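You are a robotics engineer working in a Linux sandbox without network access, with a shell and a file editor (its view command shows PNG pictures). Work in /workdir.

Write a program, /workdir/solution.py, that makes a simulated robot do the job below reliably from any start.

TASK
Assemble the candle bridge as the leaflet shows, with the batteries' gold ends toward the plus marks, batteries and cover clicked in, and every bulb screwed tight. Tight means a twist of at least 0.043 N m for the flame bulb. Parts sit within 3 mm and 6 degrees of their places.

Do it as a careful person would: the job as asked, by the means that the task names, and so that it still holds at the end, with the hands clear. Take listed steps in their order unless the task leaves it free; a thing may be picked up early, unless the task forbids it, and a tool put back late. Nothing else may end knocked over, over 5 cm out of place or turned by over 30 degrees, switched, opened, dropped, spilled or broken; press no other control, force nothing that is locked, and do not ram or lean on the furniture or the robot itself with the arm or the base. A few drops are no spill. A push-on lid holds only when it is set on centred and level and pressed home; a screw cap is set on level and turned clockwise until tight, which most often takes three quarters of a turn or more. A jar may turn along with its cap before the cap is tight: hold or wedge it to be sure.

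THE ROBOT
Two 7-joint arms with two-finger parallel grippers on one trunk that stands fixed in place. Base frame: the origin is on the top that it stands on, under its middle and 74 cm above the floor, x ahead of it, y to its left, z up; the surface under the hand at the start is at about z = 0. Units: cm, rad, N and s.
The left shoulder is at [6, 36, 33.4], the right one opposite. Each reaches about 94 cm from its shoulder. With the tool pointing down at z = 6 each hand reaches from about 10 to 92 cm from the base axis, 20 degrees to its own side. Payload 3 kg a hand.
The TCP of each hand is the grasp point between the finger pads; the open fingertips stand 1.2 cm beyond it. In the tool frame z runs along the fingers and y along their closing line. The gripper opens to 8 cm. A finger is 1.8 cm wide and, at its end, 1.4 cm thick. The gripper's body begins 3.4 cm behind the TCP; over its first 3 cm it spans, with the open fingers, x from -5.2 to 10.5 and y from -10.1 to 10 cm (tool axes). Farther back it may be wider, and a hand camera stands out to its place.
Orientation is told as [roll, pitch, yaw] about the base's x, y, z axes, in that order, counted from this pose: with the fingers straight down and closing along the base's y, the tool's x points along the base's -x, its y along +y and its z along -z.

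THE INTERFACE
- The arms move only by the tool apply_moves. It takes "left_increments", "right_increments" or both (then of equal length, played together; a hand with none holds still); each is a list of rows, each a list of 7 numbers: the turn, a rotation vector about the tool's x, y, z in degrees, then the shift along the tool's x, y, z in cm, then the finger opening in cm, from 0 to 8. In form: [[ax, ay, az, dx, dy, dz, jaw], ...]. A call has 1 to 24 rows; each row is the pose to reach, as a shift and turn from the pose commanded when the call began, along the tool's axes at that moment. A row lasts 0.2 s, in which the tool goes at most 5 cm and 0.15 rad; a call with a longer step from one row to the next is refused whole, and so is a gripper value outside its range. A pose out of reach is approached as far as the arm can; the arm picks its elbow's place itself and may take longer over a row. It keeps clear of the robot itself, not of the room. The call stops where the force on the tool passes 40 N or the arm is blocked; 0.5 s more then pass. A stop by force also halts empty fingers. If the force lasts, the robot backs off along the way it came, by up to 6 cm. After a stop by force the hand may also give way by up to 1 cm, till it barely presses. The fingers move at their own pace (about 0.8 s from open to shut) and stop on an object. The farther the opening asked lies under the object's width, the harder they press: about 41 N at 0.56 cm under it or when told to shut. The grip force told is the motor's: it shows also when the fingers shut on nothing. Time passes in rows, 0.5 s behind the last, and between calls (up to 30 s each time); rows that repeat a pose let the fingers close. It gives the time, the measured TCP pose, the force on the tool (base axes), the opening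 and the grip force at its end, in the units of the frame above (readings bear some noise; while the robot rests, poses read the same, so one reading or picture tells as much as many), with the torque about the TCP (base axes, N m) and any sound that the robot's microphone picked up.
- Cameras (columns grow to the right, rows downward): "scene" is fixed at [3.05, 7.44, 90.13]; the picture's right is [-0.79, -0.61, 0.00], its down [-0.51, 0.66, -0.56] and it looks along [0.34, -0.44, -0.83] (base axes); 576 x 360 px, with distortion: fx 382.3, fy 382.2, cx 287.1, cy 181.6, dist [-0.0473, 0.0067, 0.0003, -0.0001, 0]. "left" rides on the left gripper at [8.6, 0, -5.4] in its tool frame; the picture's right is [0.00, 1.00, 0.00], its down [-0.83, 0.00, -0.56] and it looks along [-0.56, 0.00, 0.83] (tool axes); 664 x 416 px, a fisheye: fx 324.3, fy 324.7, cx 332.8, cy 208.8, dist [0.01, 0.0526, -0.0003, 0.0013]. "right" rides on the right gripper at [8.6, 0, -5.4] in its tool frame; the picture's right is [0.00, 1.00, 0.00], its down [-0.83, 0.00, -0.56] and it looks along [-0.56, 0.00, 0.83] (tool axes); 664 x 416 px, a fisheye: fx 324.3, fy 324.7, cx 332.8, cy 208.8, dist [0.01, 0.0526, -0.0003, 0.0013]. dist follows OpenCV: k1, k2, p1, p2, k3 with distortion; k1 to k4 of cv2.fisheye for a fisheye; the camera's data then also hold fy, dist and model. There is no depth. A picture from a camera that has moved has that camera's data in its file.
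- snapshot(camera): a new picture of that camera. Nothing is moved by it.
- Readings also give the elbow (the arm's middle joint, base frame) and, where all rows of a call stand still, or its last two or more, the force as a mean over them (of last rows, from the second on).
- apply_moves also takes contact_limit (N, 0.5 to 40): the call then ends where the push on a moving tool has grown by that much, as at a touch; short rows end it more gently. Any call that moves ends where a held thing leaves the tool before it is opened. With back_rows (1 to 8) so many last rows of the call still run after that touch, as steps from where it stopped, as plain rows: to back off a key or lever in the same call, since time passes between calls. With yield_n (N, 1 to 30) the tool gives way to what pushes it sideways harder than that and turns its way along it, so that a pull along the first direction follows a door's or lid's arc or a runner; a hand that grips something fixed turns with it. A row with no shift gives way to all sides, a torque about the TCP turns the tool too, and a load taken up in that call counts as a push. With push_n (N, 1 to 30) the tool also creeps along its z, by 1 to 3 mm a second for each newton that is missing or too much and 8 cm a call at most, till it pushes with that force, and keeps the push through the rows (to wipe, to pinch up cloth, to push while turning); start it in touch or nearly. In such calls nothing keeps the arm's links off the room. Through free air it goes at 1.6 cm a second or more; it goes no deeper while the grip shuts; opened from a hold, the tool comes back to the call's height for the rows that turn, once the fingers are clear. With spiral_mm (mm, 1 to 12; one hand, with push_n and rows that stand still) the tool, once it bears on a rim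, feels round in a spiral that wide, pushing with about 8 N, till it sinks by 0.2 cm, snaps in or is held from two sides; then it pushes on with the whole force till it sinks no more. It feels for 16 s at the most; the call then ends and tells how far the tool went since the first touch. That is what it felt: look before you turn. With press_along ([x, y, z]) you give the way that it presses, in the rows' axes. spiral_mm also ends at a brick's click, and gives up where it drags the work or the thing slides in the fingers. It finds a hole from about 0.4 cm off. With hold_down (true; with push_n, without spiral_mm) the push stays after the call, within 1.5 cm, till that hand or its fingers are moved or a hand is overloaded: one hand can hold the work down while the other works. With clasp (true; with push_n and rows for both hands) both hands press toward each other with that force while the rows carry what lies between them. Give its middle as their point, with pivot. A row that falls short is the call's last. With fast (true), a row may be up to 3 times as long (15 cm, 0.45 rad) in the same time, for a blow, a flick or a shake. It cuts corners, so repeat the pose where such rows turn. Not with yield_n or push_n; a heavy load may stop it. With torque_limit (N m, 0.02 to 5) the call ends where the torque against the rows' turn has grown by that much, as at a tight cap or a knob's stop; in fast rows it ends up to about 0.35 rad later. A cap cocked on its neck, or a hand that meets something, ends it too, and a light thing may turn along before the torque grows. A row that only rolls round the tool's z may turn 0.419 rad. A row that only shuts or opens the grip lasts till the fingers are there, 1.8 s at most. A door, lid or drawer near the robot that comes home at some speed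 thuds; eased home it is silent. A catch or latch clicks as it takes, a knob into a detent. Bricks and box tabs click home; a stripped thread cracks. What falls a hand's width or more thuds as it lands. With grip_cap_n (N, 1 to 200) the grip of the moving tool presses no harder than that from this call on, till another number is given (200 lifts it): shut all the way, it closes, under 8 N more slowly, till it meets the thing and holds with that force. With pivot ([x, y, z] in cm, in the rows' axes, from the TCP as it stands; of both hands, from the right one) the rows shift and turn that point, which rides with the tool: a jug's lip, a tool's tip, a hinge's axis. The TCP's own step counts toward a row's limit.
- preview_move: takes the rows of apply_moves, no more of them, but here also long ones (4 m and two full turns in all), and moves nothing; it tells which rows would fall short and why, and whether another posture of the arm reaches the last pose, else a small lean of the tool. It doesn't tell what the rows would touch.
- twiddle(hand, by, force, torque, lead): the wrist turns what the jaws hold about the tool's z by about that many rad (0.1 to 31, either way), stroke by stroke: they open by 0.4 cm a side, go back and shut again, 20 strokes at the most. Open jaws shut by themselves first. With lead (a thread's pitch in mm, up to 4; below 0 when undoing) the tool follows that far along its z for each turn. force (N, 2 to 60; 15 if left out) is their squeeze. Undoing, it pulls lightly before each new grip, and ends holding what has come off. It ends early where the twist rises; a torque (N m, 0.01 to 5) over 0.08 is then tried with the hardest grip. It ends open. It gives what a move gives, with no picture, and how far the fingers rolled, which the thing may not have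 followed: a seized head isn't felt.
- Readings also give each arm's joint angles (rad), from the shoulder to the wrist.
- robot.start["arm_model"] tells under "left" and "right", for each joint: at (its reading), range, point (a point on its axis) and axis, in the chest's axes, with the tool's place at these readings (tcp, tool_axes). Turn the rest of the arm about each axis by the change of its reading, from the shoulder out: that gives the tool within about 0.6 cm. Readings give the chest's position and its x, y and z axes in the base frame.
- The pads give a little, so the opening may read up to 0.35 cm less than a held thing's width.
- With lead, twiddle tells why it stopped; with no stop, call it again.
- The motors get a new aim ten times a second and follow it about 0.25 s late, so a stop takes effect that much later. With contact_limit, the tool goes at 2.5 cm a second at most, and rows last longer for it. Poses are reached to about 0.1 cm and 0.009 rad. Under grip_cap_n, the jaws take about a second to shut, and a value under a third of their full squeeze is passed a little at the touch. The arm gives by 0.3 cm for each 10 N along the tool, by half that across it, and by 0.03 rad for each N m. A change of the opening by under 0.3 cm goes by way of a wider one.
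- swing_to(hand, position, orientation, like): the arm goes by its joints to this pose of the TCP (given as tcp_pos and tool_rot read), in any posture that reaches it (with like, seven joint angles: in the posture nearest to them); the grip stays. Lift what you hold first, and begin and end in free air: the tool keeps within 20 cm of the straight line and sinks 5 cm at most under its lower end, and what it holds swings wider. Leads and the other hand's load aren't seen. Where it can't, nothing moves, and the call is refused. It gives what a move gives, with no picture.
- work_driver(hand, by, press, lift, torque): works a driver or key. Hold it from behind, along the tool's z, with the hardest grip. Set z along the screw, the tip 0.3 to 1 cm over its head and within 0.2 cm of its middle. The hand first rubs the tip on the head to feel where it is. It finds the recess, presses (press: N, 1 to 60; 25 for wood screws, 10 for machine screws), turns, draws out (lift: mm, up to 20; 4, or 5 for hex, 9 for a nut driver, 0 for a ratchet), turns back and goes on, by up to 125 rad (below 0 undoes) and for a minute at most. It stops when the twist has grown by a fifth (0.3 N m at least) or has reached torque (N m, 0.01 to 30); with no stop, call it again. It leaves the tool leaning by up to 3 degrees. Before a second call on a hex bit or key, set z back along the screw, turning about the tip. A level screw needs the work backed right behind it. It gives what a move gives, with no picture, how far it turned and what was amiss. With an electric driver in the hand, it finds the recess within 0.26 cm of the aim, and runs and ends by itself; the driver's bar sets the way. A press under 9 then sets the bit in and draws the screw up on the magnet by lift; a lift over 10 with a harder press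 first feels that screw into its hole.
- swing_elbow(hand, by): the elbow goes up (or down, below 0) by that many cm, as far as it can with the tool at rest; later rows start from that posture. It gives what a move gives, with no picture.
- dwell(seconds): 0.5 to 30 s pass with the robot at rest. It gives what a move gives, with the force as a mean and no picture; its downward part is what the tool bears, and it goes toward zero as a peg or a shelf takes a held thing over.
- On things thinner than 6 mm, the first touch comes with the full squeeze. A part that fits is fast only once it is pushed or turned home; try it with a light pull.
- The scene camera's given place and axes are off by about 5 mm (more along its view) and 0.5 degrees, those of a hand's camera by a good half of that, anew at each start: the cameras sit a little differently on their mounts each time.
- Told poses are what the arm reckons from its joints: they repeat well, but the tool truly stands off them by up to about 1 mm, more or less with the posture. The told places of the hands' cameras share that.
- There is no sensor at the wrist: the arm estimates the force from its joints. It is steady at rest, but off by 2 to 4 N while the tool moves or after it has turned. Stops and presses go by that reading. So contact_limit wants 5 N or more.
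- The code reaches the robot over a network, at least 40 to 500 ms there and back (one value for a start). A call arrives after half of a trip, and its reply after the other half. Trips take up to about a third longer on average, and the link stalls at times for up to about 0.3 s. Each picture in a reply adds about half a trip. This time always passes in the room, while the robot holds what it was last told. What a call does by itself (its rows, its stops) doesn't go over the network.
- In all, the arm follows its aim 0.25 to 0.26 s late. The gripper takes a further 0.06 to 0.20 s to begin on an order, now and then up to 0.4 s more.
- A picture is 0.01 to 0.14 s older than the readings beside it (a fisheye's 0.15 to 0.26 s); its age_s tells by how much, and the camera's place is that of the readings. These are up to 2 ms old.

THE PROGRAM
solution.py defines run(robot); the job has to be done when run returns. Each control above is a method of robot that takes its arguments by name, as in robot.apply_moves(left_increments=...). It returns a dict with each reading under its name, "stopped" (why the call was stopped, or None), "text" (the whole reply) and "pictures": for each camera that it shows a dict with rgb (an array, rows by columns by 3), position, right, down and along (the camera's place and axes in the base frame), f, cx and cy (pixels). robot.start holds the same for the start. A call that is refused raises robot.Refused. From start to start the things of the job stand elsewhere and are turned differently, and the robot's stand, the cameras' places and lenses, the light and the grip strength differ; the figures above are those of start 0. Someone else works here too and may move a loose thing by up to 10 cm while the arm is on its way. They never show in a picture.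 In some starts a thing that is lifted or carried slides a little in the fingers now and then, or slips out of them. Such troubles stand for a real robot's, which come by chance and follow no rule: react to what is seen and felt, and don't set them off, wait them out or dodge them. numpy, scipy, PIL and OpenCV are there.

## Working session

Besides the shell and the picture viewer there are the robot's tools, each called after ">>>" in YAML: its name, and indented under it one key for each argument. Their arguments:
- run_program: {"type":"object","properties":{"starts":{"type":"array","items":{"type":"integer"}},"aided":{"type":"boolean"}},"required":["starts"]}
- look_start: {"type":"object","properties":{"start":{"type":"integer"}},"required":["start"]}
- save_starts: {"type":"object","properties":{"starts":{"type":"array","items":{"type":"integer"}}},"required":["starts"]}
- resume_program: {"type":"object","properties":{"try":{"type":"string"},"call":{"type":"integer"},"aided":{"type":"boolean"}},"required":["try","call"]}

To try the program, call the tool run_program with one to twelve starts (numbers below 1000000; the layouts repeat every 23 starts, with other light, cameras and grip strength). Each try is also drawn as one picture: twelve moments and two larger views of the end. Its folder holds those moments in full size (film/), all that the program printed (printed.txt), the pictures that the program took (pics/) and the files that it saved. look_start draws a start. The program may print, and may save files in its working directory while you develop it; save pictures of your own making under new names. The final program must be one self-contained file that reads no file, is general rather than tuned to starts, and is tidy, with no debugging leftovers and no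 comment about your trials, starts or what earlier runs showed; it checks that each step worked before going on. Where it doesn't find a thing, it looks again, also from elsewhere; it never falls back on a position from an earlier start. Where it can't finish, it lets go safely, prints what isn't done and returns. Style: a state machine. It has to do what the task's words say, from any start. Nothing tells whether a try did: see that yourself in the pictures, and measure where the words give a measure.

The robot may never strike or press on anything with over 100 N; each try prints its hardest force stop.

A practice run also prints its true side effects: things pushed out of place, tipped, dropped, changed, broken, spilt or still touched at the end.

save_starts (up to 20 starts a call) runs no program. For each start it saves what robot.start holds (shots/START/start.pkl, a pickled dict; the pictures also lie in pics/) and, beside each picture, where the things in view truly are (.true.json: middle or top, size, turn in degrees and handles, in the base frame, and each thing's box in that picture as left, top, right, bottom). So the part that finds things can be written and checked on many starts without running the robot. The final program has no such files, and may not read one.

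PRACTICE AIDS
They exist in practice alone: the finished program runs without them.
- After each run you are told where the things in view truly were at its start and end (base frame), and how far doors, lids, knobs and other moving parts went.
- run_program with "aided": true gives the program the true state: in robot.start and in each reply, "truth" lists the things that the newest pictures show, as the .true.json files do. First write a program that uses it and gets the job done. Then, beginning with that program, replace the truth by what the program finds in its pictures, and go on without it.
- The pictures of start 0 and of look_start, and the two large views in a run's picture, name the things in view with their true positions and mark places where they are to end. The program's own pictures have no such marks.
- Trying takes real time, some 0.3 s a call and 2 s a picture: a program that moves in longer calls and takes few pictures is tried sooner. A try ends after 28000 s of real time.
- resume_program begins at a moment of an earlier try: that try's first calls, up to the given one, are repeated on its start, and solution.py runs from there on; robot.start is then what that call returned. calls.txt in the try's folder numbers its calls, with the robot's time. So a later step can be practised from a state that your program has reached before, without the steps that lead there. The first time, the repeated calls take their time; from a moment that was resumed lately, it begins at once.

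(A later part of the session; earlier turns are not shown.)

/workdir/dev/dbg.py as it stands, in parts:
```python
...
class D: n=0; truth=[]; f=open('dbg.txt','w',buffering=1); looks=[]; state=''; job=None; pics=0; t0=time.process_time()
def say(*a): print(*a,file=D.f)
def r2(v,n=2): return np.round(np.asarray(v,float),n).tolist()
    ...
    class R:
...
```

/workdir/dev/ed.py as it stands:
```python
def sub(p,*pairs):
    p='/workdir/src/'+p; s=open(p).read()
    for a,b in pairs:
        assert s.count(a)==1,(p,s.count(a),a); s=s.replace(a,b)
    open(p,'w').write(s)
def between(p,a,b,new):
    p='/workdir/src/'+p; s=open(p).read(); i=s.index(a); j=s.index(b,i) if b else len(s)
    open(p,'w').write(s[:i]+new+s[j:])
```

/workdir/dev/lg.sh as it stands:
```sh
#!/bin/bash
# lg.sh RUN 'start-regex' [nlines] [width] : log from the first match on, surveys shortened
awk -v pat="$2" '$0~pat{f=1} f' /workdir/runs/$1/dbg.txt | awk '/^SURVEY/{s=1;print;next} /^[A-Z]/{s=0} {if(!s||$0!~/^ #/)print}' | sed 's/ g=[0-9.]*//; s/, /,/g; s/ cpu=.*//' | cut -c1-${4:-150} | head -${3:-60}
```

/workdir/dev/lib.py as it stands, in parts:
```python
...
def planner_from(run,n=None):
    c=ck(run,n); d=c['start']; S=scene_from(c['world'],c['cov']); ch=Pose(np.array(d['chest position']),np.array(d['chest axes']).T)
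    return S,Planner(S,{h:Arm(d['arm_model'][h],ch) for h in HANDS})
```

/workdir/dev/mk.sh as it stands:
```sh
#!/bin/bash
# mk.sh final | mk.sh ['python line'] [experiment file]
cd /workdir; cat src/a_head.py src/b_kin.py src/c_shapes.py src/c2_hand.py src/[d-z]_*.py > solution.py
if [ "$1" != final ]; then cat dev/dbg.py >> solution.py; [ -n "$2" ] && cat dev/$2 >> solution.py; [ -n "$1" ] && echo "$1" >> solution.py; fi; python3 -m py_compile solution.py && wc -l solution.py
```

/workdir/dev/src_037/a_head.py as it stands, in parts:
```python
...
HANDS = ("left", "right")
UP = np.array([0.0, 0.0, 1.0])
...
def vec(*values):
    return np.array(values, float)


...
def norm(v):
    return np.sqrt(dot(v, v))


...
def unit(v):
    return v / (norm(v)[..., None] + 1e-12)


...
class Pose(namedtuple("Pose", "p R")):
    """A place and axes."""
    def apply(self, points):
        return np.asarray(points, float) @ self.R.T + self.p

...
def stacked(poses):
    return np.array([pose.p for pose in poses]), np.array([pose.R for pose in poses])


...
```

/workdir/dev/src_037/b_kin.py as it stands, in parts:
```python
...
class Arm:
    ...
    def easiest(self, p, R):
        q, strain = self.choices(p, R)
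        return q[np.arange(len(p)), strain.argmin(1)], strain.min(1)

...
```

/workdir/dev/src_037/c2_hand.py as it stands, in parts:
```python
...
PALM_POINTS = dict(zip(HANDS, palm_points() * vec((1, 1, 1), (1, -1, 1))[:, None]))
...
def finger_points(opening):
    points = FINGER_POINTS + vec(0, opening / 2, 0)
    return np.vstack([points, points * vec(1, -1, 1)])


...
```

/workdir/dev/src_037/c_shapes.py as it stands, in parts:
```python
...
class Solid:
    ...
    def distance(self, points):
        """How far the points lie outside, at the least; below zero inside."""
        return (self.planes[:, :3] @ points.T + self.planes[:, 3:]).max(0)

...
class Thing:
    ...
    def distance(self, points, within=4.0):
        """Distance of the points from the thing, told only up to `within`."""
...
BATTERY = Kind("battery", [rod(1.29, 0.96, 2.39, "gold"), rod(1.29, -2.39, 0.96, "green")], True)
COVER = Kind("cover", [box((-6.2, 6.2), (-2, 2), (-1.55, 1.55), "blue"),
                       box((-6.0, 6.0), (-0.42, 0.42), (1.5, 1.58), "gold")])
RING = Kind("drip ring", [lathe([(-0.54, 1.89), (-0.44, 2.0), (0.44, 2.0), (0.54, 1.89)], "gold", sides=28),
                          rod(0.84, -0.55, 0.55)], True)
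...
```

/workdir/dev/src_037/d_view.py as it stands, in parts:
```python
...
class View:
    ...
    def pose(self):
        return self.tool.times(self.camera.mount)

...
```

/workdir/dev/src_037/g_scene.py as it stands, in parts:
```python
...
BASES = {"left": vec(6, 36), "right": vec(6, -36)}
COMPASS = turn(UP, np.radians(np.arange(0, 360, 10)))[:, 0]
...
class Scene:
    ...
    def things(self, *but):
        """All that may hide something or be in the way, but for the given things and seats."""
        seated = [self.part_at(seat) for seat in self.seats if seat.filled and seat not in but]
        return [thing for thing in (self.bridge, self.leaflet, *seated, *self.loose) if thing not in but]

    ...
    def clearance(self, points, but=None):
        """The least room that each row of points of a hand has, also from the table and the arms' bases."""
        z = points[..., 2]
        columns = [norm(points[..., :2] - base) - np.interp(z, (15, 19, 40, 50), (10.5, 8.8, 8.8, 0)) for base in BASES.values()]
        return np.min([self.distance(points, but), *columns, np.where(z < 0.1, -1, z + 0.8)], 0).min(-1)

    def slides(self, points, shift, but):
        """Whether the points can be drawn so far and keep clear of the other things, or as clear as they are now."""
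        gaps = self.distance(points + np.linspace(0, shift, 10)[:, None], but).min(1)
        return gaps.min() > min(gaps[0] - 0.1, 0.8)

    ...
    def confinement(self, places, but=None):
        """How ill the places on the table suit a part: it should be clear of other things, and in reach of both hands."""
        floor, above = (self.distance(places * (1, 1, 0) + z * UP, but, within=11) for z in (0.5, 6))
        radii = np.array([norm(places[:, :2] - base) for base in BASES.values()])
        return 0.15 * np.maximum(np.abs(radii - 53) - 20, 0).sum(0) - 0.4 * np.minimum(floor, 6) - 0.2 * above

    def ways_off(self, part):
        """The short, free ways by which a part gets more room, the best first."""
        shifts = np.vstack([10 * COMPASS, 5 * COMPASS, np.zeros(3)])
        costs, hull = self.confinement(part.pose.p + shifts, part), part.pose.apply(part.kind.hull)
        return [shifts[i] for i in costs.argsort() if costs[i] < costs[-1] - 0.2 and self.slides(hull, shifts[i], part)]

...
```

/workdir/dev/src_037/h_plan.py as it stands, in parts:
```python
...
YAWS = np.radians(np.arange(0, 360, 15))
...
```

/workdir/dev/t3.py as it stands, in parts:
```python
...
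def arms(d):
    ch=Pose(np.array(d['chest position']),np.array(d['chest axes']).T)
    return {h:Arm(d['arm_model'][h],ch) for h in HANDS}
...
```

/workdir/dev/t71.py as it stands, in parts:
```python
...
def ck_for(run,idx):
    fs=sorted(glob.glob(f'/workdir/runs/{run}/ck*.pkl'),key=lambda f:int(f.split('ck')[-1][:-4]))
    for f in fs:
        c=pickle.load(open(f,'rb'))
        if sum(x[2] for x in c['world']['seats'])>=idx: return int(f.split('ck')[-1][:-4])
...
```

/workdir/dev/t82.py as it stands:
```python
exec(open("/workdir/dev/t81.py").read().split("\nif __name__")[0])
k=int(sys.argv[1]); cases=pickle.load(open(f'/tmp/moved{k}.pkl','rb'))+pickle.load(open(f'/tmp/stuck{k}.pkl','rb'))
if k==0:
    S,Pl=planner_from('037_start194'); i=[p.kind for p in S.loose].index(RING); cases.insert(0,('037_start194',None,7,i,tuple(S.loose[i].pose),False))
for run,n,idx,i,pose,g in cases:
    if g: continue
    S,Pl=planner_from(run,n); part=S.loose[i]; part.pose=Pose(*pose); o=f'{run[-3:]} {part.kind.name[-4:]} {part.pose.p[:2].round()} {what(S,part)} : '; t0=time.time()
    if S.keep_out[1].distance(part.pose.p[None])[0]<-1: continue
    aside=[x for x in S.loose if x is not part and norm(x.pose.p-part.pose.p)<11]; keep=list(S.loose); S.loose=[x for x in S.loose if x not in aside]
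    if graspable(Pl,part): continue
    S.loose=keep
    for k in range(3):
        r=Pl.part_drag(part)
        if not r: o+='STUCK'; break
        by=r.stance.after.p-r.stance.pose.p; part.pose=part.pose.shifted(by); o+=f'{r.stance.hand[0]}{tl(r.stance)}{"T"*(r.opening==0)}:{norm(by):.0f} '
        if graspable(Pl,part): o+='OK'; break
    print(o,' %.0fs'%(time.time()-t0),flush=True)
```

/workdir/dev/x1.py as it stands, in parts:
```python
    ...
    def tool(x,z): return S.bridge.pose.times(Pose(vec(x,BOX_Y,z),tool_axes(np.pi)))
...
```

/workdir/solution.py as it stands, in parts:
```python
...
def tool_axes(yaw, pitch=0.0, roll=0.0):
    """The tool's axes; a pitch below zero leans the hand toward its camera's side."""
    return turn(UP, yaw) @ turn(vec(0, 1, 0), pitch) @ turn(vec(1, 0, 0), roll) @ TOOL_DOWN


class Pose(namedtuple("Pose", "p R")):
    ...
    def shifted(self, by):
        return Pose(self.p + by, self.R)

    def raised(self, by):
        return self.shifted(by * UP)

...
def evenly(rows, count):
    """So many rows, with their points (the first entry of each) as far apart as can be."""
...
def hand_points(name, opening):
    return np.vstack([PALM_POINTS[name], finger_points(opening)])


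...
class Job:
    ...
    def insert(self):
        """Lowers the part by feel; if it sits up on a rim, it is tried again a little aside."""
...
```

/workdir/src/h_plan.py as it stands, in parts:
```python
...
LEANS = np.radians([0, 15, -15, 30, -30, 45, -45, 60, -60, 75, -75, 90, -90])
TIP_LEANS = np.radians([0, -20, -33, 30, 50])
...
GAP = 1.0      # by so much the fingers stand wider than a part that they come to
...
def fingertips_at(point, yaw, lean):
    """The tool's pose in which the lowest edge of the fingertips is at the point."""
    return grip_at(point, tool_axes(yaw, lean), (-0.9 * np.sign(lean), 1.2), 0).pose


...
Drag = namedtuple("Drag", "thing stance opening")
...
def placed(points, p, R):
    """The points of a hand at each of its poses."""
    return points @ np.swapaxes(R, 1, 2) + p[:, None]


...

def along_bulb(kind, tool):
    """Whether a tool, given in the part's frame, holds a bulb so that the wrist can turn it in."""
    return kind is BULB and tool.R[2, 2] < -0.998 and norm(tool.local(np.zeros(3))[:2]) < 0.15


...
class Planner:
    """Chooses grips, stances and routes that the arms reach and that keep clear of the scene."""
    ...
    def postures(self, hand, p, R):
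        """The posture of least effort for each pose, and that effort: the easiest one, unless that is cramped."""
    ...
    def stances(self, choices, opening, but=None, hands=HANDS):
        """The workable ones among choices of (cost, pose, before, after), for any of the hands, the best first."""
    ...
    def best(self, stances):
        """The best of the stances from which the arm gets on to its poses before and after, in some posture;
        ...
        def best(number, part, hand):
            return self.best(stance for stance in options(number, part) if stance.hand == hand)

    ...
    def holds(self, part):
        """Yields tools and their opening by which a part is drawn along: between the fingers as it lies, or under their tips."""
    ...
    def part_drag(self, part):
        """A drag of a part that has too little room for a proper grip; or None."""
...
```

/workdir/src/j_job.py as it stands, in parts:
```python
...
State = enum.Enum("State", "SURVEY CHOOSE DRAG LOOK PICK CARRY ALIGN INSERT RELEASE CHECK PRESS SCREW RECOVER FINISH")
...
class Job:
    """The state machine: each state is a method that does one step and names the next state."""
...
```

```bash
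cd /workdir; export OMP_NUM_THREADS=1 OPENBLAS_NUM_THREADS=1; sed -i 's/{"T"\*(r.opening==0)}/{"T"*int(r.opening==0)}/' dev/t82.py; cat > dev/x32.py <<'E'

# ---- forced tip drags
_holds=Planner.holds
def tips(s,part): return (h for h in _holds(s,part) if h[1]==0)
def script(s):
    S=s.scene; s.seat=S.seats[0]; s.bridge_drags=0; wo=S.ways_off; Planner.holds=tips
    def drag(part,tag):
        s.haul=s.planner.part_drag(part)
        if not s.haul: say('  NO DRAG',tag); return
        st=s.haul.stance; p0=part.pose; yield State.DRAG
        say('  RESULT',tag,part.kind.name,st.hand,'tilt',r2(np.degrees(np.arccos(-st.pose.R[2,2])),0),'by',r2(st.after.p-st.pose.p,1),'err',r2(part.pose.p-p0.p-st.after.p+st.pose.p,1),'at',r2(part.pose.p,1),part in S.loose)
    ring=min((p for p in S.loose if p.kind is RING),key=lambda p:norm(p.pose.p[:2]-BASES['left']))
    if norm(ring.pose.p[:2]-BASES['left'])<24:
        to=vec(*(BASES['left']+11.9*unit(ring.pose.p[:2]-BASES['left']+(-4,0))),ring.pose.p[2]); S.ways_off=lambda p:[to-p.pose.p]; sl=S.slides; S.slides=lambda *a:True
        def far(s_,part):
            d=unit(part.pose.p*(1,1,0)-vec(*BASES['left'],0)); yield [fingertips_at((part.pose.p+1.6*d)*(1,1,0)+.9*UP,y,np.radians(-33)) for y in YAWS],0
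        Planner.holds=far
        yield from drag(ring,'in'); S.ways_off=wo; S.slides=sl; Planner.holds=_holds
        yield from drag(ring,'out'); Planner.holds=tips
    for kind in (COVER,BATTERY):
        part=min((p for p in S.loose if p.kind is kind),key=lambda p:norm(p.pose.p-(40,0,0)))
        S.ways_off=lambda p:[v for v in sorted(7*COMPASS,key=lambda v:S.confinement((p.pose.p+v)[None],p)[0]) if S.slides(p.pose.apply(p.kind.hull),v,p)]
        yield from drag(part,'free')
    yield State.FINISH
def choose(s):
    if not hasattr(D,'g'): D.g=script(s)
    s.stance=None
    return next(D.g)
Job.choose=choose
E
dev/mk.sh "" x32.py; (timeout 100 python3 dev/t82.py 0 > /tmp/o0 & timeout 100 python3 dev/t82.py 1 > /tmp/o1; wait); cat /tmp/o0 /tmp/o1 | awk '{n++} /STUCK/{s++; print} /T:/{t++} END{print n,"cases",s,"stuck",t,"tip"}'
```

```text
2304 solution.py
194 tery [ 56. -33.] leafle0.8 clut1.1 : STUCK  2s
194 tery [ 70. -32.] leafle-0.1 surrou1.8 : STUCK  1s
194 ring [62. 13.] leafle-1.4 : STUCK  1s
163 ring [57. 23.] leafle-1.5 clut2.8 : STUCK  1s
166 ring [ 65. -18.] leafle-1.8 : STUCK  1s
206 tery [ 15. -44.] base0.3 : STUCK  4s
164 bulb [ 46. -15.] bulb0.6 bridge1.3 : STUCK  2s
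171 tery [ 66. -32.] leafle0.3 : STUCK  1s
178 bulb [ 49. -22.] leafle2.8 : STUCK  2s
178 bulb [ 67. -41.] leafle0.5 : STUCK  1s
181 bulb [ 62. -17.] leafle-1.6 : STUCK  1s
161 bulb [ 15. -45.] base0.9 bridge1.7 : STUCK  1s
166 ring [ 60. -18.] leafle-2.2 sleeve3.8 : STUCK  1s
170 tery [ 16. -29.] base0.8 : STUCK  1s
168 ring [71. 27.] surrou0.8 leafle2.9 : STUCK  1s
172 ring [60. 23.] leafle-1.1 sleeve3.7 : STUCK  1s
199 ring [17. 32.] base0.6 : STUCK  1s
199 ring [66. 22.] leafle-2.0 : STUCK  1s
182 tery [ 69. -24.] surrou3.2 leafle3.6 : STUCK  1s
182 tery [ 69. -23.] leafle2.0 surrou3.7 : STUCK  1s
182 ring [ 4. 25.] base0.1 : STUCK  1s
165 ring [17. 37.] base0.4 : STUCK  1s
182 ring [17. 35.] base0.3 sleeve3.6 : STUCK  1s
177 eeve [ 20. -36.] bridge2.0 base3.6 : STUCK  2s
59 cases 24 stuck 25 tip
```

>>> run_program:
  starts: [194,3]
  aided: true

```text
start 194: the program ran to its end; ended at 184 s after 86 calls; force stops 0; side effects: none; picture: runs/038_start194/film.png
truly, at the start (base frame, cm): candle bridge middle [33.1, -9.9, 7.4], turned -89.0 degrees; drip ring middle [46.0, 4.1, 0.6], turned -46.0 degrees; candle sleeve middle [34.4, 12.4, 4.1], turned -43.0 degrees; candle sleeve middle [60.9, 23.9, 2.9], turned -118.0 degrees; drip ring middle [58.2, 19.9, 0.6], turned 70.0 degrees; drip ring middle [46.0, -18.1, 0.6], turned -9.0 degrees; candle sleeve middle [49.3, 5.7, 2.9], turned -31.0 degrees; drip ring middle [58.3, 27.9, 0.6], turned 159.0 degrees; candle sleeve middle [51.5, 18.4, 2.9], turned 23.0 degrees; flame bulb middle [48.2, -5.0, 2.6], turned 6.0 degrees; flame bulb middle [47.3, -13.0, 2.6], turned 9.0 degrees; flame bulb middle [43.4, -6.9, 2.6], turned -109.0 degrees; battery middle [62.9, -33.5, 1.3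], turned -172.0 degrees; battery middle [61.0, -40.9, 1.3], turned -141.0 degrees; battery cover middle [32.4, -44.0, 1.6], turned -3.0 degrees; bridge leaflet middle [63.9, -8.5, 13.3], turned -90.0 degrees
truly, at the end (base frame, cm): candle bridge middle [33.1, -9.9, 7.4], turned -89.0 degrees; drip ring middle [46.0, 4.1, 0.6], turned -46.0 degrees; candle sleeve middle [34.4, 12.4, 4.1], turned -43.0 degrees; drip ring middle [25.4, 25.7, 0.6], turned -59.0 degrees; candle sleeve middle [60.9, 23.9, 2.9], turned -118.0 degrees; drip ring middle [58.2, 19.9, 0.6], turned 70.0 degrees; candle sleeve middle [19.6, 10.2, 2.9], turned -71.0 degrees; drip ring middle [46.0, -18.1, 0.6], turned -9.0 degrees; candle sleeve middle [49.3, 5.7, 2.9], turned -31.0 degrees; drip ring middle [58.3, 27.9, 0.6], turned 159.0 degrees; candle sleeve middle [51.5, 18.4, 2.9], turned 23.0 degrees; flame bulb middle [21.6, -18.2, 2.6], turned 22.0 degrees; flame bulb middle [11.2, -15.2, 2.6], turned 144.0 degrees; flame bulb middle [48.2, -5.0, 2.6], turned 6.0 degrees; flame bulb middle [47.3, -13.0, 2.6], turned 9.0 degrees; flame bulb middle [43.4, -6.9, 2.6], turned -109.0 degrees
not done: battery at -3 cm, battery at +3 cm, cover at +0 cm, drip ring at -12 cm, drip ring at +12 cm, drip ring at -6 cm, drip ring at +6 cm, drip ring at +0 cm, sleeve at -12 cm, sleeve at +12 cm, sleeve at -6 cm, sleeve at +6 cm, sleeve at +0 cm, bulb at -12 cm, bulb at +12 cm, bulb at -6 cm, bulb at +6 cm, bulb at +0 cm

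start 3: the program ran to its end; ended at 151 s after 81 calls; force stops 0; side effects: none; picture: runs/038_start3/film.png
truly, at the start (base frame, cm): candle bridge middle [36.3, -9.2, 7.4], turned -86.0 degrees; drip ring middle [10.5, -6.0, 0.6], turned -92.0 degrees; candle sleeve middle [52.1, 16.4, 2.9], turned -77.0 degrees; drip ring middle [58.4, 27.2, 0.6], turned -38.0 degrees; candle sleeve middle [30.0, 25.3, 1.0], turned 36.0 degrees; drip ring middle [6.9, 10.8, 0.6], turned 177.0 degrees; candle sleeve middle [51.9, 23.1, 2.9], turned -168.0 degrees; drip ring middle [34.5, 21.0, 0.6], turned 73.0 degrees; candle sleeve middle [44.8, 25.9, 2.9], turned -60.0 degrees; drip ring middle [18.7, 30.4, 0.6], turned 119.0 degrees; candle sleeve middle [22.7, 23.1, 2.9], turned -113.0 degrees; flame bulb middle [22.5, -4.4, 2.6], turned -74.0 degrees; flame bulb middle [49.3, -15.9, 2.6], turned -127.0 degrees; flame bulb middle [48.5, -1.0, 2.6], turned 147.0 degrees; flame bulb middle [42.6, -46.8, 2.6], turned 91.0 degrees; flame bulb middle [7.7, -15.5, 2.6], turned -91.0 degrees
truly, at the end (base frame, cm): candle bridge middle [36.3, -9.2, 7.4], turned -86.0 degrees; drip ring middle [10.5, -6.0, 0.6], turned -92.0 degrees; candle sleeve middle [52.1, 16.4, 2.9], turned -77.0 degrees; drip ring middle [58.4, 27.2, 0.6], turned -38.0 degrees; candle sleeve middle [30.0, 25.3, 1.0], turned 36.0 degrees; drip ring middle [6.9, 10.8, 0.6], turned 177.0 degrees; candle sleeve middle [51.9, 23.1, 2.9], turned -168.0 degrees; drip ring middle [34.5, 21.0, 0.6], turned 73.0 degrees; candle sleeve middle [44.8, 25.9, 2.9], turned -60.0 degrees; drip ring middle [17.6, 39.2, 0.6], turned 122.0 degrees; candle sleeve middle [22.7, 23.1, 2.9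], turned -113.0 degrees; flame bulb middle [22.5, -4.4, 2.6], turned -74.0 degrees; flame bulb middle [49.3, -15.9, 2.6], turned -127.0 degrees; flame bulb middle [48.5, -1.0, 2.6], turned 147.0 degrees; flame bulb middle [42.6, -46.8, 2.6], turned 91.0 degrees; flame bulb middle [7.7, -15.5, 2.6], turned -91.0 degrees
not done: battery at -3 cm, battery at +3 cm, cover at +0 cm, drip ring at -12 cm, drip ring at +12 cm, drip ring at -6 cm, drip ring at +6 cm, drip ring at +0 cm, sleeve at -12 cm, sleeve at +12 cm, sleeve at -6 cm, sleeve at +6 cm, sleeve at +0 cm, bulb at -12 cm, bulb at +12 cm, bulb at -6 cm, bulb at +6 cm, bulb at +0 cm
```

```bash
cd /workdir; for r in 194 3; do grep -n "RESULT\|NO DRAG\|TROUBLE" runs/038_start$r/dbg.txt | cut -c1-200; done; dev/lg.sh 038_start194 '^DRAG' 90 190 | grep -v "swing\|snap\|dwell" | head -52
```

```text
43:  RESULT in drip ring right tilt 33.0 by [-5.6, 1.2, 0.0] err [0.3, -0.1, 0.0] at [16.0, 28.9, 0.5] True
58:  RESULT out drip ring right tilt 33.0 by [9.4, -3.4, 0.0] err [-0.1, 0.2, 0.0] at [25.3, 25.7, 0.5] True
75:  RESULT free cover right tilt 20.0 by [0.0, -7.0, 0.0] err [0.2, 2.3, 0.0] at [32.4, -48.8, 1.6] True
90:  RESULT free battery right tilt 0.0 by [-5.4, 4.5, 0.0] err [4.0, -3.7, -0.0] at [59.5, -40.1, 1.3] True
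28:  NO DRAG in
43:  RESULT out drip ring right tilt 20.0 by [-5.0, -8.7, 0.0] err [0.4, 0.2, 0.0] at [14.1, 22.0, 0.6] False
60:  RESULT free cover right tilt 20.0 by [0.0, -7.0, 0.0] err [-0.0, 0.8, 0.0] at [31.5, -50.0, 1.5] True
80:  RESULT free battery left tilt 0.0 by [2.4, 6.6, 0.0] err [-0.2, -0.3, -0.0] at [23.5, -11.3, 1.3] True
DRAG battery at -3 cm
 #36 apply r t=83 p=[22.53,27.09,11.42] r=[0.0,-0.57,-3.14] F=[-0.2,0.7,-0.6] o=0.0  
   drip ring ev=0.52 ag=0.78 p=[21.26,27.78,0.55] ax=[0.0,0.0,1.0] err=[-0.14,-0.02,-0.05] tilt=0 
 #39 apply* r t=89 p=[22.59,27.02,5.38] r=[0.0,-0.58,3.14] F=[-0.4,-0.3,1.4] o=0.0  
 #40 apply* r t=91 p=[22.6,27.11,2.64] r=[0.0,-0.58,3.14] F=[-0.5,-1.7,7.1] o=0.0  
 #41 apply r t=92 p=[22.6,27.11,2.64] r=[0.0,-0.58,3.14] F=[-0.5,-1.6,7.0] o=0.0  
 #42 apply* r t=95 p=[17.27,28.29,2.64] r=[-0.01,-0.57,-3.14] F=[5.4,-0.9,13.2] o=0.0  
 #43 apply r t=96 p=[17.27,28.29,2.64] r=[-0.01,-0.57,-3.14] F=[5.4,-0.9,13.2] o=0.0  
 #44 apply r t=98 p=[16.92,28.1,9.07] r=[-0.0,-0.57,-3.14] F=[1.9,-0.2,-2.4] o=0.0  
   drip ring ev=0.54 ag=0.85 p=[15.96,28.94,0.55] ax=[0.0,0.0,1.0] err=[-0.14,-0.06,-0.05] tilt=0 
CHOOSE battery at -3 cm
  RESULT in drip ring right tilt 33.0 by [-5.6,1.2,0.0] err [0.3,-0.1,0.0] at [16.0,28.9,0.5] True
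DRAG battery at -3 cm
 #48 apply r t=104 p=[16.71,27.48,11.37] r=[0.0,-0.58,2.88] F=[-0.6,-0.5,-3.0] o=0.0  
   drip ring ev=0.49 ag=0.79 p=[16.03,28.92,0.55] ax=[0.0,-0.0,1.0] err=[-0.07,-0.08,-0.05] tilt=0 
 #51 apply* r t=109 p=[16.83,27.57,5.39] r=[0.0,-0.58,2.88] F=[1.7,0.1,2.3] o=0.0  
 #52 apply* r t=111 p=[16.86,27.46,2.63] r=[0.0,-0.58,2.88] F=[0.1,-0.6,5.6] o=0.0  
 #53 apply r t=113 p=[16.85,27.46,2.63] r=[0.0,-0.58,2.88] F=[0.3,-0.4,5.4] o=0.0  
 #54 apply* r t=118 p=[26.16,24.15,2.64] r=[-0.01,-0.58,2.88] F=[-3.8,2.3,11.0] o=0.0  
 #55 apply r t=119 p=[26.19,24.11,2.64] r=[-0.01,-0.57,2.88] F=[-4.5,2.0,11.2] o=0.0  
 #56 apply r t=121 p=[26.17,23.97,9.2] r=[-0.0,-0.57,2.88] F=[-0.5,0.1,-0.8] o=0.0  
   drip ring ev=0.57 ag=0.81 p=[25.29,25.67,0.55] ax=[0.0,0.0,1.0] err=[-0.11,-0.03,-0.05] tilt=0 
CHOOSE battery at -3 cm
  RESULT out drip ring right tilt 33.0 by [9.4,-3.4,0.0] err [-0.1,0.2,0.0] at [25.3,25.7,0.5] True
DRAG battery at -3 cm
 #62 apply r t=134 p=[37.28,-43.53,13.36] r=[-0.0,-0.35,2.88] F=[-2.1,-0.3,-1.5] o=0.0  
   cover ev=0.57 ag=0.89 p=[32.27,-43.97,1.55] ax=[0.0,-0.0,1.0]  
 #65 apply* r t=140 p=[37.3,-43.41,7.39] r=[-0.0,-0.35,2.88] F=[1.0,-0.6,1.2] o=0.0  
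 #66 apply* r t=142 p=[37.39,-43.49,4.56] r=[-0.0,-0.35,2.88] F=[0.3,-1.5,-0.9] o=0.0  
 #67 apply r t=144 p=[37.38,-43.48,4.56] r=[-0.0,-0.35,2.88] F=[0.3,-1.5,-1.2] o=0.0  
 #68 apply* r t=147 p=[37.4,-50.45,4.55] r=[0.0,-0.34,2.88] F=[-0.4,4.6,7.0] o=0.0  
 #69 apply r t=149 p=[37.39,-50.45,4.54] r=[0.0,-0.34,2.88] F=[-0.3,4.5,6.9] o=0.0  
 #70 apply r t=150 p=[37.26,-50.44,11.45] r=[0.0,-0.35,2.88] F=[-0.5,1.9,2.0] o=0.0  
   cover ev=0.04 ag=0.32 p=[32.17,-51.17,1.55] ax=[0.0,0.0,1.0]  
CHOOSE battery at -3 cm
  RESULT free cover right tilt 20.0 by [0.0,-7.0,0.0] err [0.2,2.3,0.0] at [32.4,-48.8,1.6] True
DRAG battery at -3 cm
 #74 apply r t=159 p=[61.97,-39.81,12.57] r=[0.0,-0.0,1.83] F=[-1.1,1.2,2.2] o=0.0  
   battery ev=0.43 ag=0.77 p=[61.04,-40.88,1.29] ax=[-0.78,-0.62,0.0]  
 #77 apply* r t=165 p=[62.01,-39.86,6.62] r=[0.0,-0.0,1.83] F=[-1.3,-1.9,0.9] o=0.0  
 #78 apply* r t=167 p=[62.21,-39.85,3.81] r=[0.0,0.0,1.83] F=[0.2,2.4,5.1] o=0.0  
 #79 apply r t=168 p=[62.21,-39.85,3.81] r=[0.0,0.0,1.83] F=[0.0,2.3,5.1] o=0.0  
 #80 apply* r t=172 p=[56.65,-35.29,3.28] r=[-0.0,0.0,1.83] F=[-0.6,-0.4,-0.9] o=0.0  
 #81 apply r t=173 p=[56.66,-35.31,3.29] r=[-0.0,0.0,1.83] F=[-0.5,-0.4,-0.7] o=0.0  
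 #82 apply r t=175 p=[56.68,-35.23,10.31] r=[-0.0,0.0,1.83] F=[-0.2,-1.0,-0.1] o=0.0  
   battery ev=0.00 ag=0.05 p=[55.82,-36.13,1.29] ax=[-0.8,-0.6,0.0]  
CHOOSE battery at -3 cm
  RESULT free battery right tilt 0.0 by [-5.4,4.5,0.0] err [4.0,-3.7,-0.0] at [59.5,-40.1,1.3] True
FINISH battery at -3 cm
```

```bash
cd /workdir; export OMP_NUM_THREADS=1 OPENBLAS_NUM_THREADS=1; dev/lg.sh 038_start3 '^DRAG' 16 150 | grep -v "swing\|snap\|dwell"; cat > dev/t83.py <<'E'
exec(open("/workdir/dev/t81.py").read().split("\nif __name__")[0])
from collections import Counter
def why(S,pts,part):
    z=pts[:,2]; d={'table':np.where(z<.1,-1,z+.8).min(),'clut':S.clutter.distance(pts,0).min()}
    for t in (*S.things(part),*S.keep_out): d[t.kind.name[:6]]=min(d.get(t.kind.name[:6],9),t.distance(pts).min())
    d['base']=min((norm(pts[:, :2] - base) - np.interp(z, (15, 19, 40, 50), (10.5, 8.8, 8.8, 0))).min() for base in BASES.values())
    return min(d,key=d.get)
for run,xy in (('038_start3',(17.6,39.2)),('037_start199',(17.1,32.4)),('032_start165',(17.5,37))):
    S,Pl=planner_from(run,ck_for(run,0)); part=min((p for p in S.loose if p.kind is RING),key=lambda p:norm(p.pose.p[:2]-xy)); part.pose=Pose(vec(*xy,.55),np.eye(3)); C=Counter()
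    for tools,op in Pl.holds(part):
        if op: continue
        p,R=stacked(tools); f=S.clearance(placed(finger_points(0),p,R),part)>.08
        for h in HANDS:
            c=S.clearance(placed(PALM_POINTS[h],p,R),part)
            for i in np.flatnonzero(f&(c<=.08)&(c>-.7)): C['p:'+why(S,tools[i].apply(PALM_POINTS[h]),part)]+=1
            g=f&(c>.08)
            if g.any():
                k=np.isfinite(Pl.arms[h].easiest(p[g],R[g])[1]); e=np.isfinite(Pl.postures(h,p[g],R[g])[1]); C['free'+h]+=g.sum(); C['ik'+h]+=k.sum(); C['room'+h]+=e.sum()
    r=Pl.part_drag(part); print(run,S.mat.pose.p,dict(C),len(S.ways_off(part)),r and (r.stance.hand,tl(r.stance)))
E
python3 dev/t83.py
```

```text
DRAG battery at -3 cm
 #35 apply r t=66 p=[19.01,29.16,11.32] r=[0.0,-0.35,2.62] F=[-5.9,6.1,2.5] o=0.0  
   drip ring ev=0.53 ag=0.74 p=[18.71,30.43,0.55] ax=[0.0,-0.0,1.0] err=[0.01,0.03,-0.05] tilt=0 
 #38 apply* r t=70 p=[19.03,29.17,5.33] r=[-0.0,-0.35,2.62] F=[0.6,-0.9,1.2] o=0.0  
 #39 apply* r t=72 p=[19.1,29.18,2.36] r=[-0.0,-0.35,2.62] F=[-0.6,0.1,-2.2] o=0.0  
 #40 apply r t=73 p=[19.03,29.17,2.35] r=[-0.0,-0.35,2.62] F=[-0.5,0.1,-2.0] o=0.0  
 #41 apply* r t=78 p=[14.11,20.48,2.37] r=[-0.0,-0.34,2.62] F=[0.9,1.3,0.5] o=0.0  
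 #42 apply r t=79 p=[14.11,20.48,2.38] r=[-0.0,-0.34,2.62] F=[0.9,1.2,0.5] o=0.0  
 #43 apply r t=80 p=[14.1,20.5,9.39] r=[-0.0,-0.34,2.62] F=[0.9,1.5,1.2] o=0.0  
   drip ring ev=0.00 ag=0.14 p=[14.06,22.0,0.55] ax=[0.0,0.0,1.0] err=[7.16,11.2,-0.05] tilt=0 
CHOOSE battery at -3 cm
  RESULT out drip ring right tilt 20.0 by [-5.0,-8.7,0.0] err [0.4,0.2,0.0] at [14.1,22.0,0.6] False
DRAG battery at -3 cm
038_start3 [37.775 -8.487  0.   ] {} 35 None
037_start199 [37.713  1.462  0.   ] {'p:base': 17, 'p:sleeve': 4, 'p:clut': 5, 'freeleft': np.int64(4), 'ikleft': np.int64(4), 'roomleft': np.int64(2), 'freeright': np.int64(4), 'ikright': np.int64(4), 'roomright': np.int64(4)} 12 None
032_start165 [37.75   1.481  0.   ] {'p:base': 7, 'p:sleeve': 12} 7 None
```

```bash
cd /workdir; export OMP_NUM_THREADS=1 OPENBLAS_NUM_THREADS=1; cat >> dev/t83.py <<'E'
S,Pl=planner_from('038_start3',ck_for('038_start3',0)); part=min((p for p in S.loose if p.kind is RING),key=lambda p:norm(p.pose.p[:2]-(18,30))); part.pose=Pose(vec(17.6,39.2,.55),np.eye(3)); C=Counter()
for tools,op in Pl.holds(part):
    if op==0:
        for t in tools:
            f=t.apply(finger_points(0))
            if S.clearance(f[None],part)[0]<.08: C['f'+why(S,f,part)]+=1
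            else: f=t.apply(PALM_POINTS['right']); C['p'+why(S,f,part)+'%.0f'%S.clearance(f[None],part)[0]]+=1
print(C)
E
python3 dev/t83.py | tail -1; dev/mk.sh final; python3 -m pyflakes solution.py 2>&1 | head -5; awk 'length>130' solution.py | wc -l; grep -n -i "debug\|trial\|earlier run\|start [0-9]\|truth\|open(" solution.py; sed -n '/def holds/,/def next_drag/p' solution.py
```

```text
Counter({'fbase': 1139, 'fsurrou': 140, 'psurrou-4': 23, 'psurrou-5': 21, 'pbase-7': 17, 'pbase-4': 17, 'pbase-5': 17, 'pbase-3': 12, 'psurrou-3': 12, 'pbase-9': 9, 'pbase-6': 9, 'pbase-8': 7, 'pbase-10': 5, 'psurrou-6': 4, 'pbase-2': 4, 'psurrou-2': 4})
2183 solution.py
python3.13: No module named pyflakes
1
    def holds(self, part):
        """Yields tools and their opening by which a part is drawn along: between the fingers as it lies, or under their tips."""
        hull = part.pose.apply(part.kind.hull)
        top = hull[:, 2].max()
        spots = evenly(hull[hull[:, 2] > top - 0.1][:, None], 12)[:, 0]
        spots += 0.12 * (part.pose.p - spots) * (1, 1, 0) + (top - 0.2 - spots[:, 2:]) * UP
        for yaw in YAWS:
            tools = [fingertips_at(vec(*part.pose.p[:2], max(part.foot, 0) + 0.2), yaw, lean) for lean in LEANS[:9]]
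            tools = [tool.shifted((part.pose.p - tool.apply(0.6 * UP)) * (1, 1, 0)) for tool in tools]
            yield tools, min(np.ptp(hull @ tool_axes(yaw)[:, 1]) + GAP, 8)
            if top < 3.3:
                yield [fingertips_at(spot, yaw, lean) for spot in spots for lean in TIP_LEANS], 0

    def part_drag(self, part):
        """A drag of a part that has too little room for a proper grip; or None."""
        found = sorted(((stance, opening) for tools, opening in self.holds(part) for stance in
                        self.stances([(0, tool, tool.raised(3), tool) for tool in tools], opening, None if opening else part)),
                       key=lambda entry: entry[0].cost)
        for shut in (False, True):
            holds = [(stance, opening) for stance, opening in found if shut == (opening == 0)]
            for by, (stance, opening) in itertools.product(self.scene.ways_off(part), holds[:12]):
                if self.scene.slides(stance.pose.apply(hand_points(stance.hand, opening)), by, part):
                    stance = self.best([stance._replace(after=stance.pose.shifted(by))])
                    if stance:
                        return Drag(part, stance, opening)

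    def next_drag(self, seat):
```

```bash
cd /workdir; export OMP_NUM_THREADS=1 OPENBLAS_NUM_THREADS=1; python3 - <<'E'
import sys; sys.path.insert(0,'dev')
from ed import sub,between
between('h_plan.py','    def holds(self, part):','    def next_drag','''    def part_drag(self, part):
        """A drag of a part that has too little room for a proper grip; or None."""
        for holds, touched in ((holds_between, None), (holds_on_top, part)):
            found = [(stance, opening) for tools, opening in holds(part)
                     for stance in self.stances([(0, tool, tool.raised(3), tool) for tool in tools], opening, touched)]
            found.sort(key=lambda entry: entry[0].cost)
            for by, (stance, opening) in itertools.product(self.scene.ways_off(part), found[:12]):
                if self.scene.slides(stance.pose.apply(hand_points(stance.hand, opening)), by, part):
                    stance = self.best([stance._replace(after=stance.pose.shifted(by))])
                    if stance:
                        return Drag(part, stance, opening)

''')
sub('h_plan.py',('''def along_bulb(kind, tool):''','''def holds_between(part):
    """Yields tool poses and their opening that take a part between the fingers as it lies."""
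    for yaw in YAWS:
        tools = [fingertips_at(vec(*part.pose.p[:2], max(part.foot, 0) + 0.2), yaw, lean) for lean in LEANS[:9]]
        opening = min(np.ptp(part.pose.apply(part.kind.corners) @ tool_axes(yaw)[:, 1]) + GAP, 8)
        yield [tool.shifted((part.pose.p - tool.apply(0.6 * UP)) * (1, 1, 0)) for tool in tools], opening


def holds_on_top(part):
    """Yields tool poses in which the shut fingertips bear lightly on a low part, and their opening."""
    hull = part.pose.apply(part.kind.hull)
    top = hull[:, 2].max()
    if top < 3.3:
        for rim in evenly(hull[hull[:, 2] > top - 0.1][:, None], 12)[:, 0]:
            spot = vec(*(0.88 * rim + 0.12 * part.pose.p)[:2], top - 0.2)
            yield [fingertips_at(spot, yaw, lean) for yaw in YAWS for lean in TIP_LEANS], 0


def along_bulb(kind, tool):'''))
E
dev/mk.sh final; awk 'length>130' solution.py; timeout 25 python3 dev/t82.py 0 | head -12; cp solution.py dev/clean_039.py
```

```text
2187 solution.py
        self.places = self.offsets[1:-1] + np.clip(0.25 * (before - after) / np.minimum(before - 2 * middle + after, -1e-6), -0.5, 0.5)
194 ring [13. 27.] base0.7 : r32T:10 OK  1s
194 tery [ 56. -33.] leafle0.8 clut1.1 : STUCK  1s
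194 tery [ 70. -32.] leafle-0.1 surrou1.8 : STUCK  1s
194 ring [62. 13.] leafle-1.4 : STUCK  1s
197 tery [ 38. -28.] clut0.4 bridge2.7 : l0:10 OK  1s
197 ring [61. 15.] leafle-0.9 : l32T:5 OK  1s
178 over [ 15. -45.] base1.8 clut2.8 : r50T:10 OK  2s
163 ring [57. 23.] leafle-1.5 clut2.8 : STUCK  1s
166 ring [ 65. -18.] leafle-1.8 : STUCK  1s
206 tery [ 15. -44.] base0.3 : STUCK  4s
164 tery [ 55. -36.] leafle0.1 clut1.7 : r14:5 OK  1s
164 bulb [10. -1.] stand3.1 : l45:10 OK  1s
Traceback (most recent call last):
  File "/workdir/dev/t82.py", line 17, in <module>
    print(o,' %.0fs'%(time.time()-t0),flush=True)
    ~~~~~^^^^^^^^^^^^^^^^^^^^^^^^^^^^^^^^^^^^^^^^
BrokenPipeError: [Errno 32] Broken pipe
Exception ignored on flushing sys.stdout:
BrokenPipeError: [Errno 32] Broken pipe
```

```bash
cd /workdir; python3 - <<'E'
import sys; sys.path.insert(0,'dev')
from ed import sub
sub('d_view.py',("        self.places = self.offsets[1:-1] + np.clip(0.25 * (before - after) / np.minimum(before - 2 * middle + after, -1e-6), -0.5, 0.5)\n",
"        bend = np.minimum(before - 2 * middle + after, -1e-6)\n        self.places = self.offsets[1:-1] + np.clip(0.25 * (before - after) / bend, -0.5, 0.5)\n"))
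E
grep -n "\bbend\b" src/d_view.py; dev/mk.sh final; cp solution.py dev/clean_039.py
```

```text
164:        bend = np.minimum(before - 2 * middle + after, -1e-6)
165:        self.places = self.offsets[1:-1] + np.clip(0.25 * (before - after) / bend, -0.5, 0.5)
2188 solution.py
```

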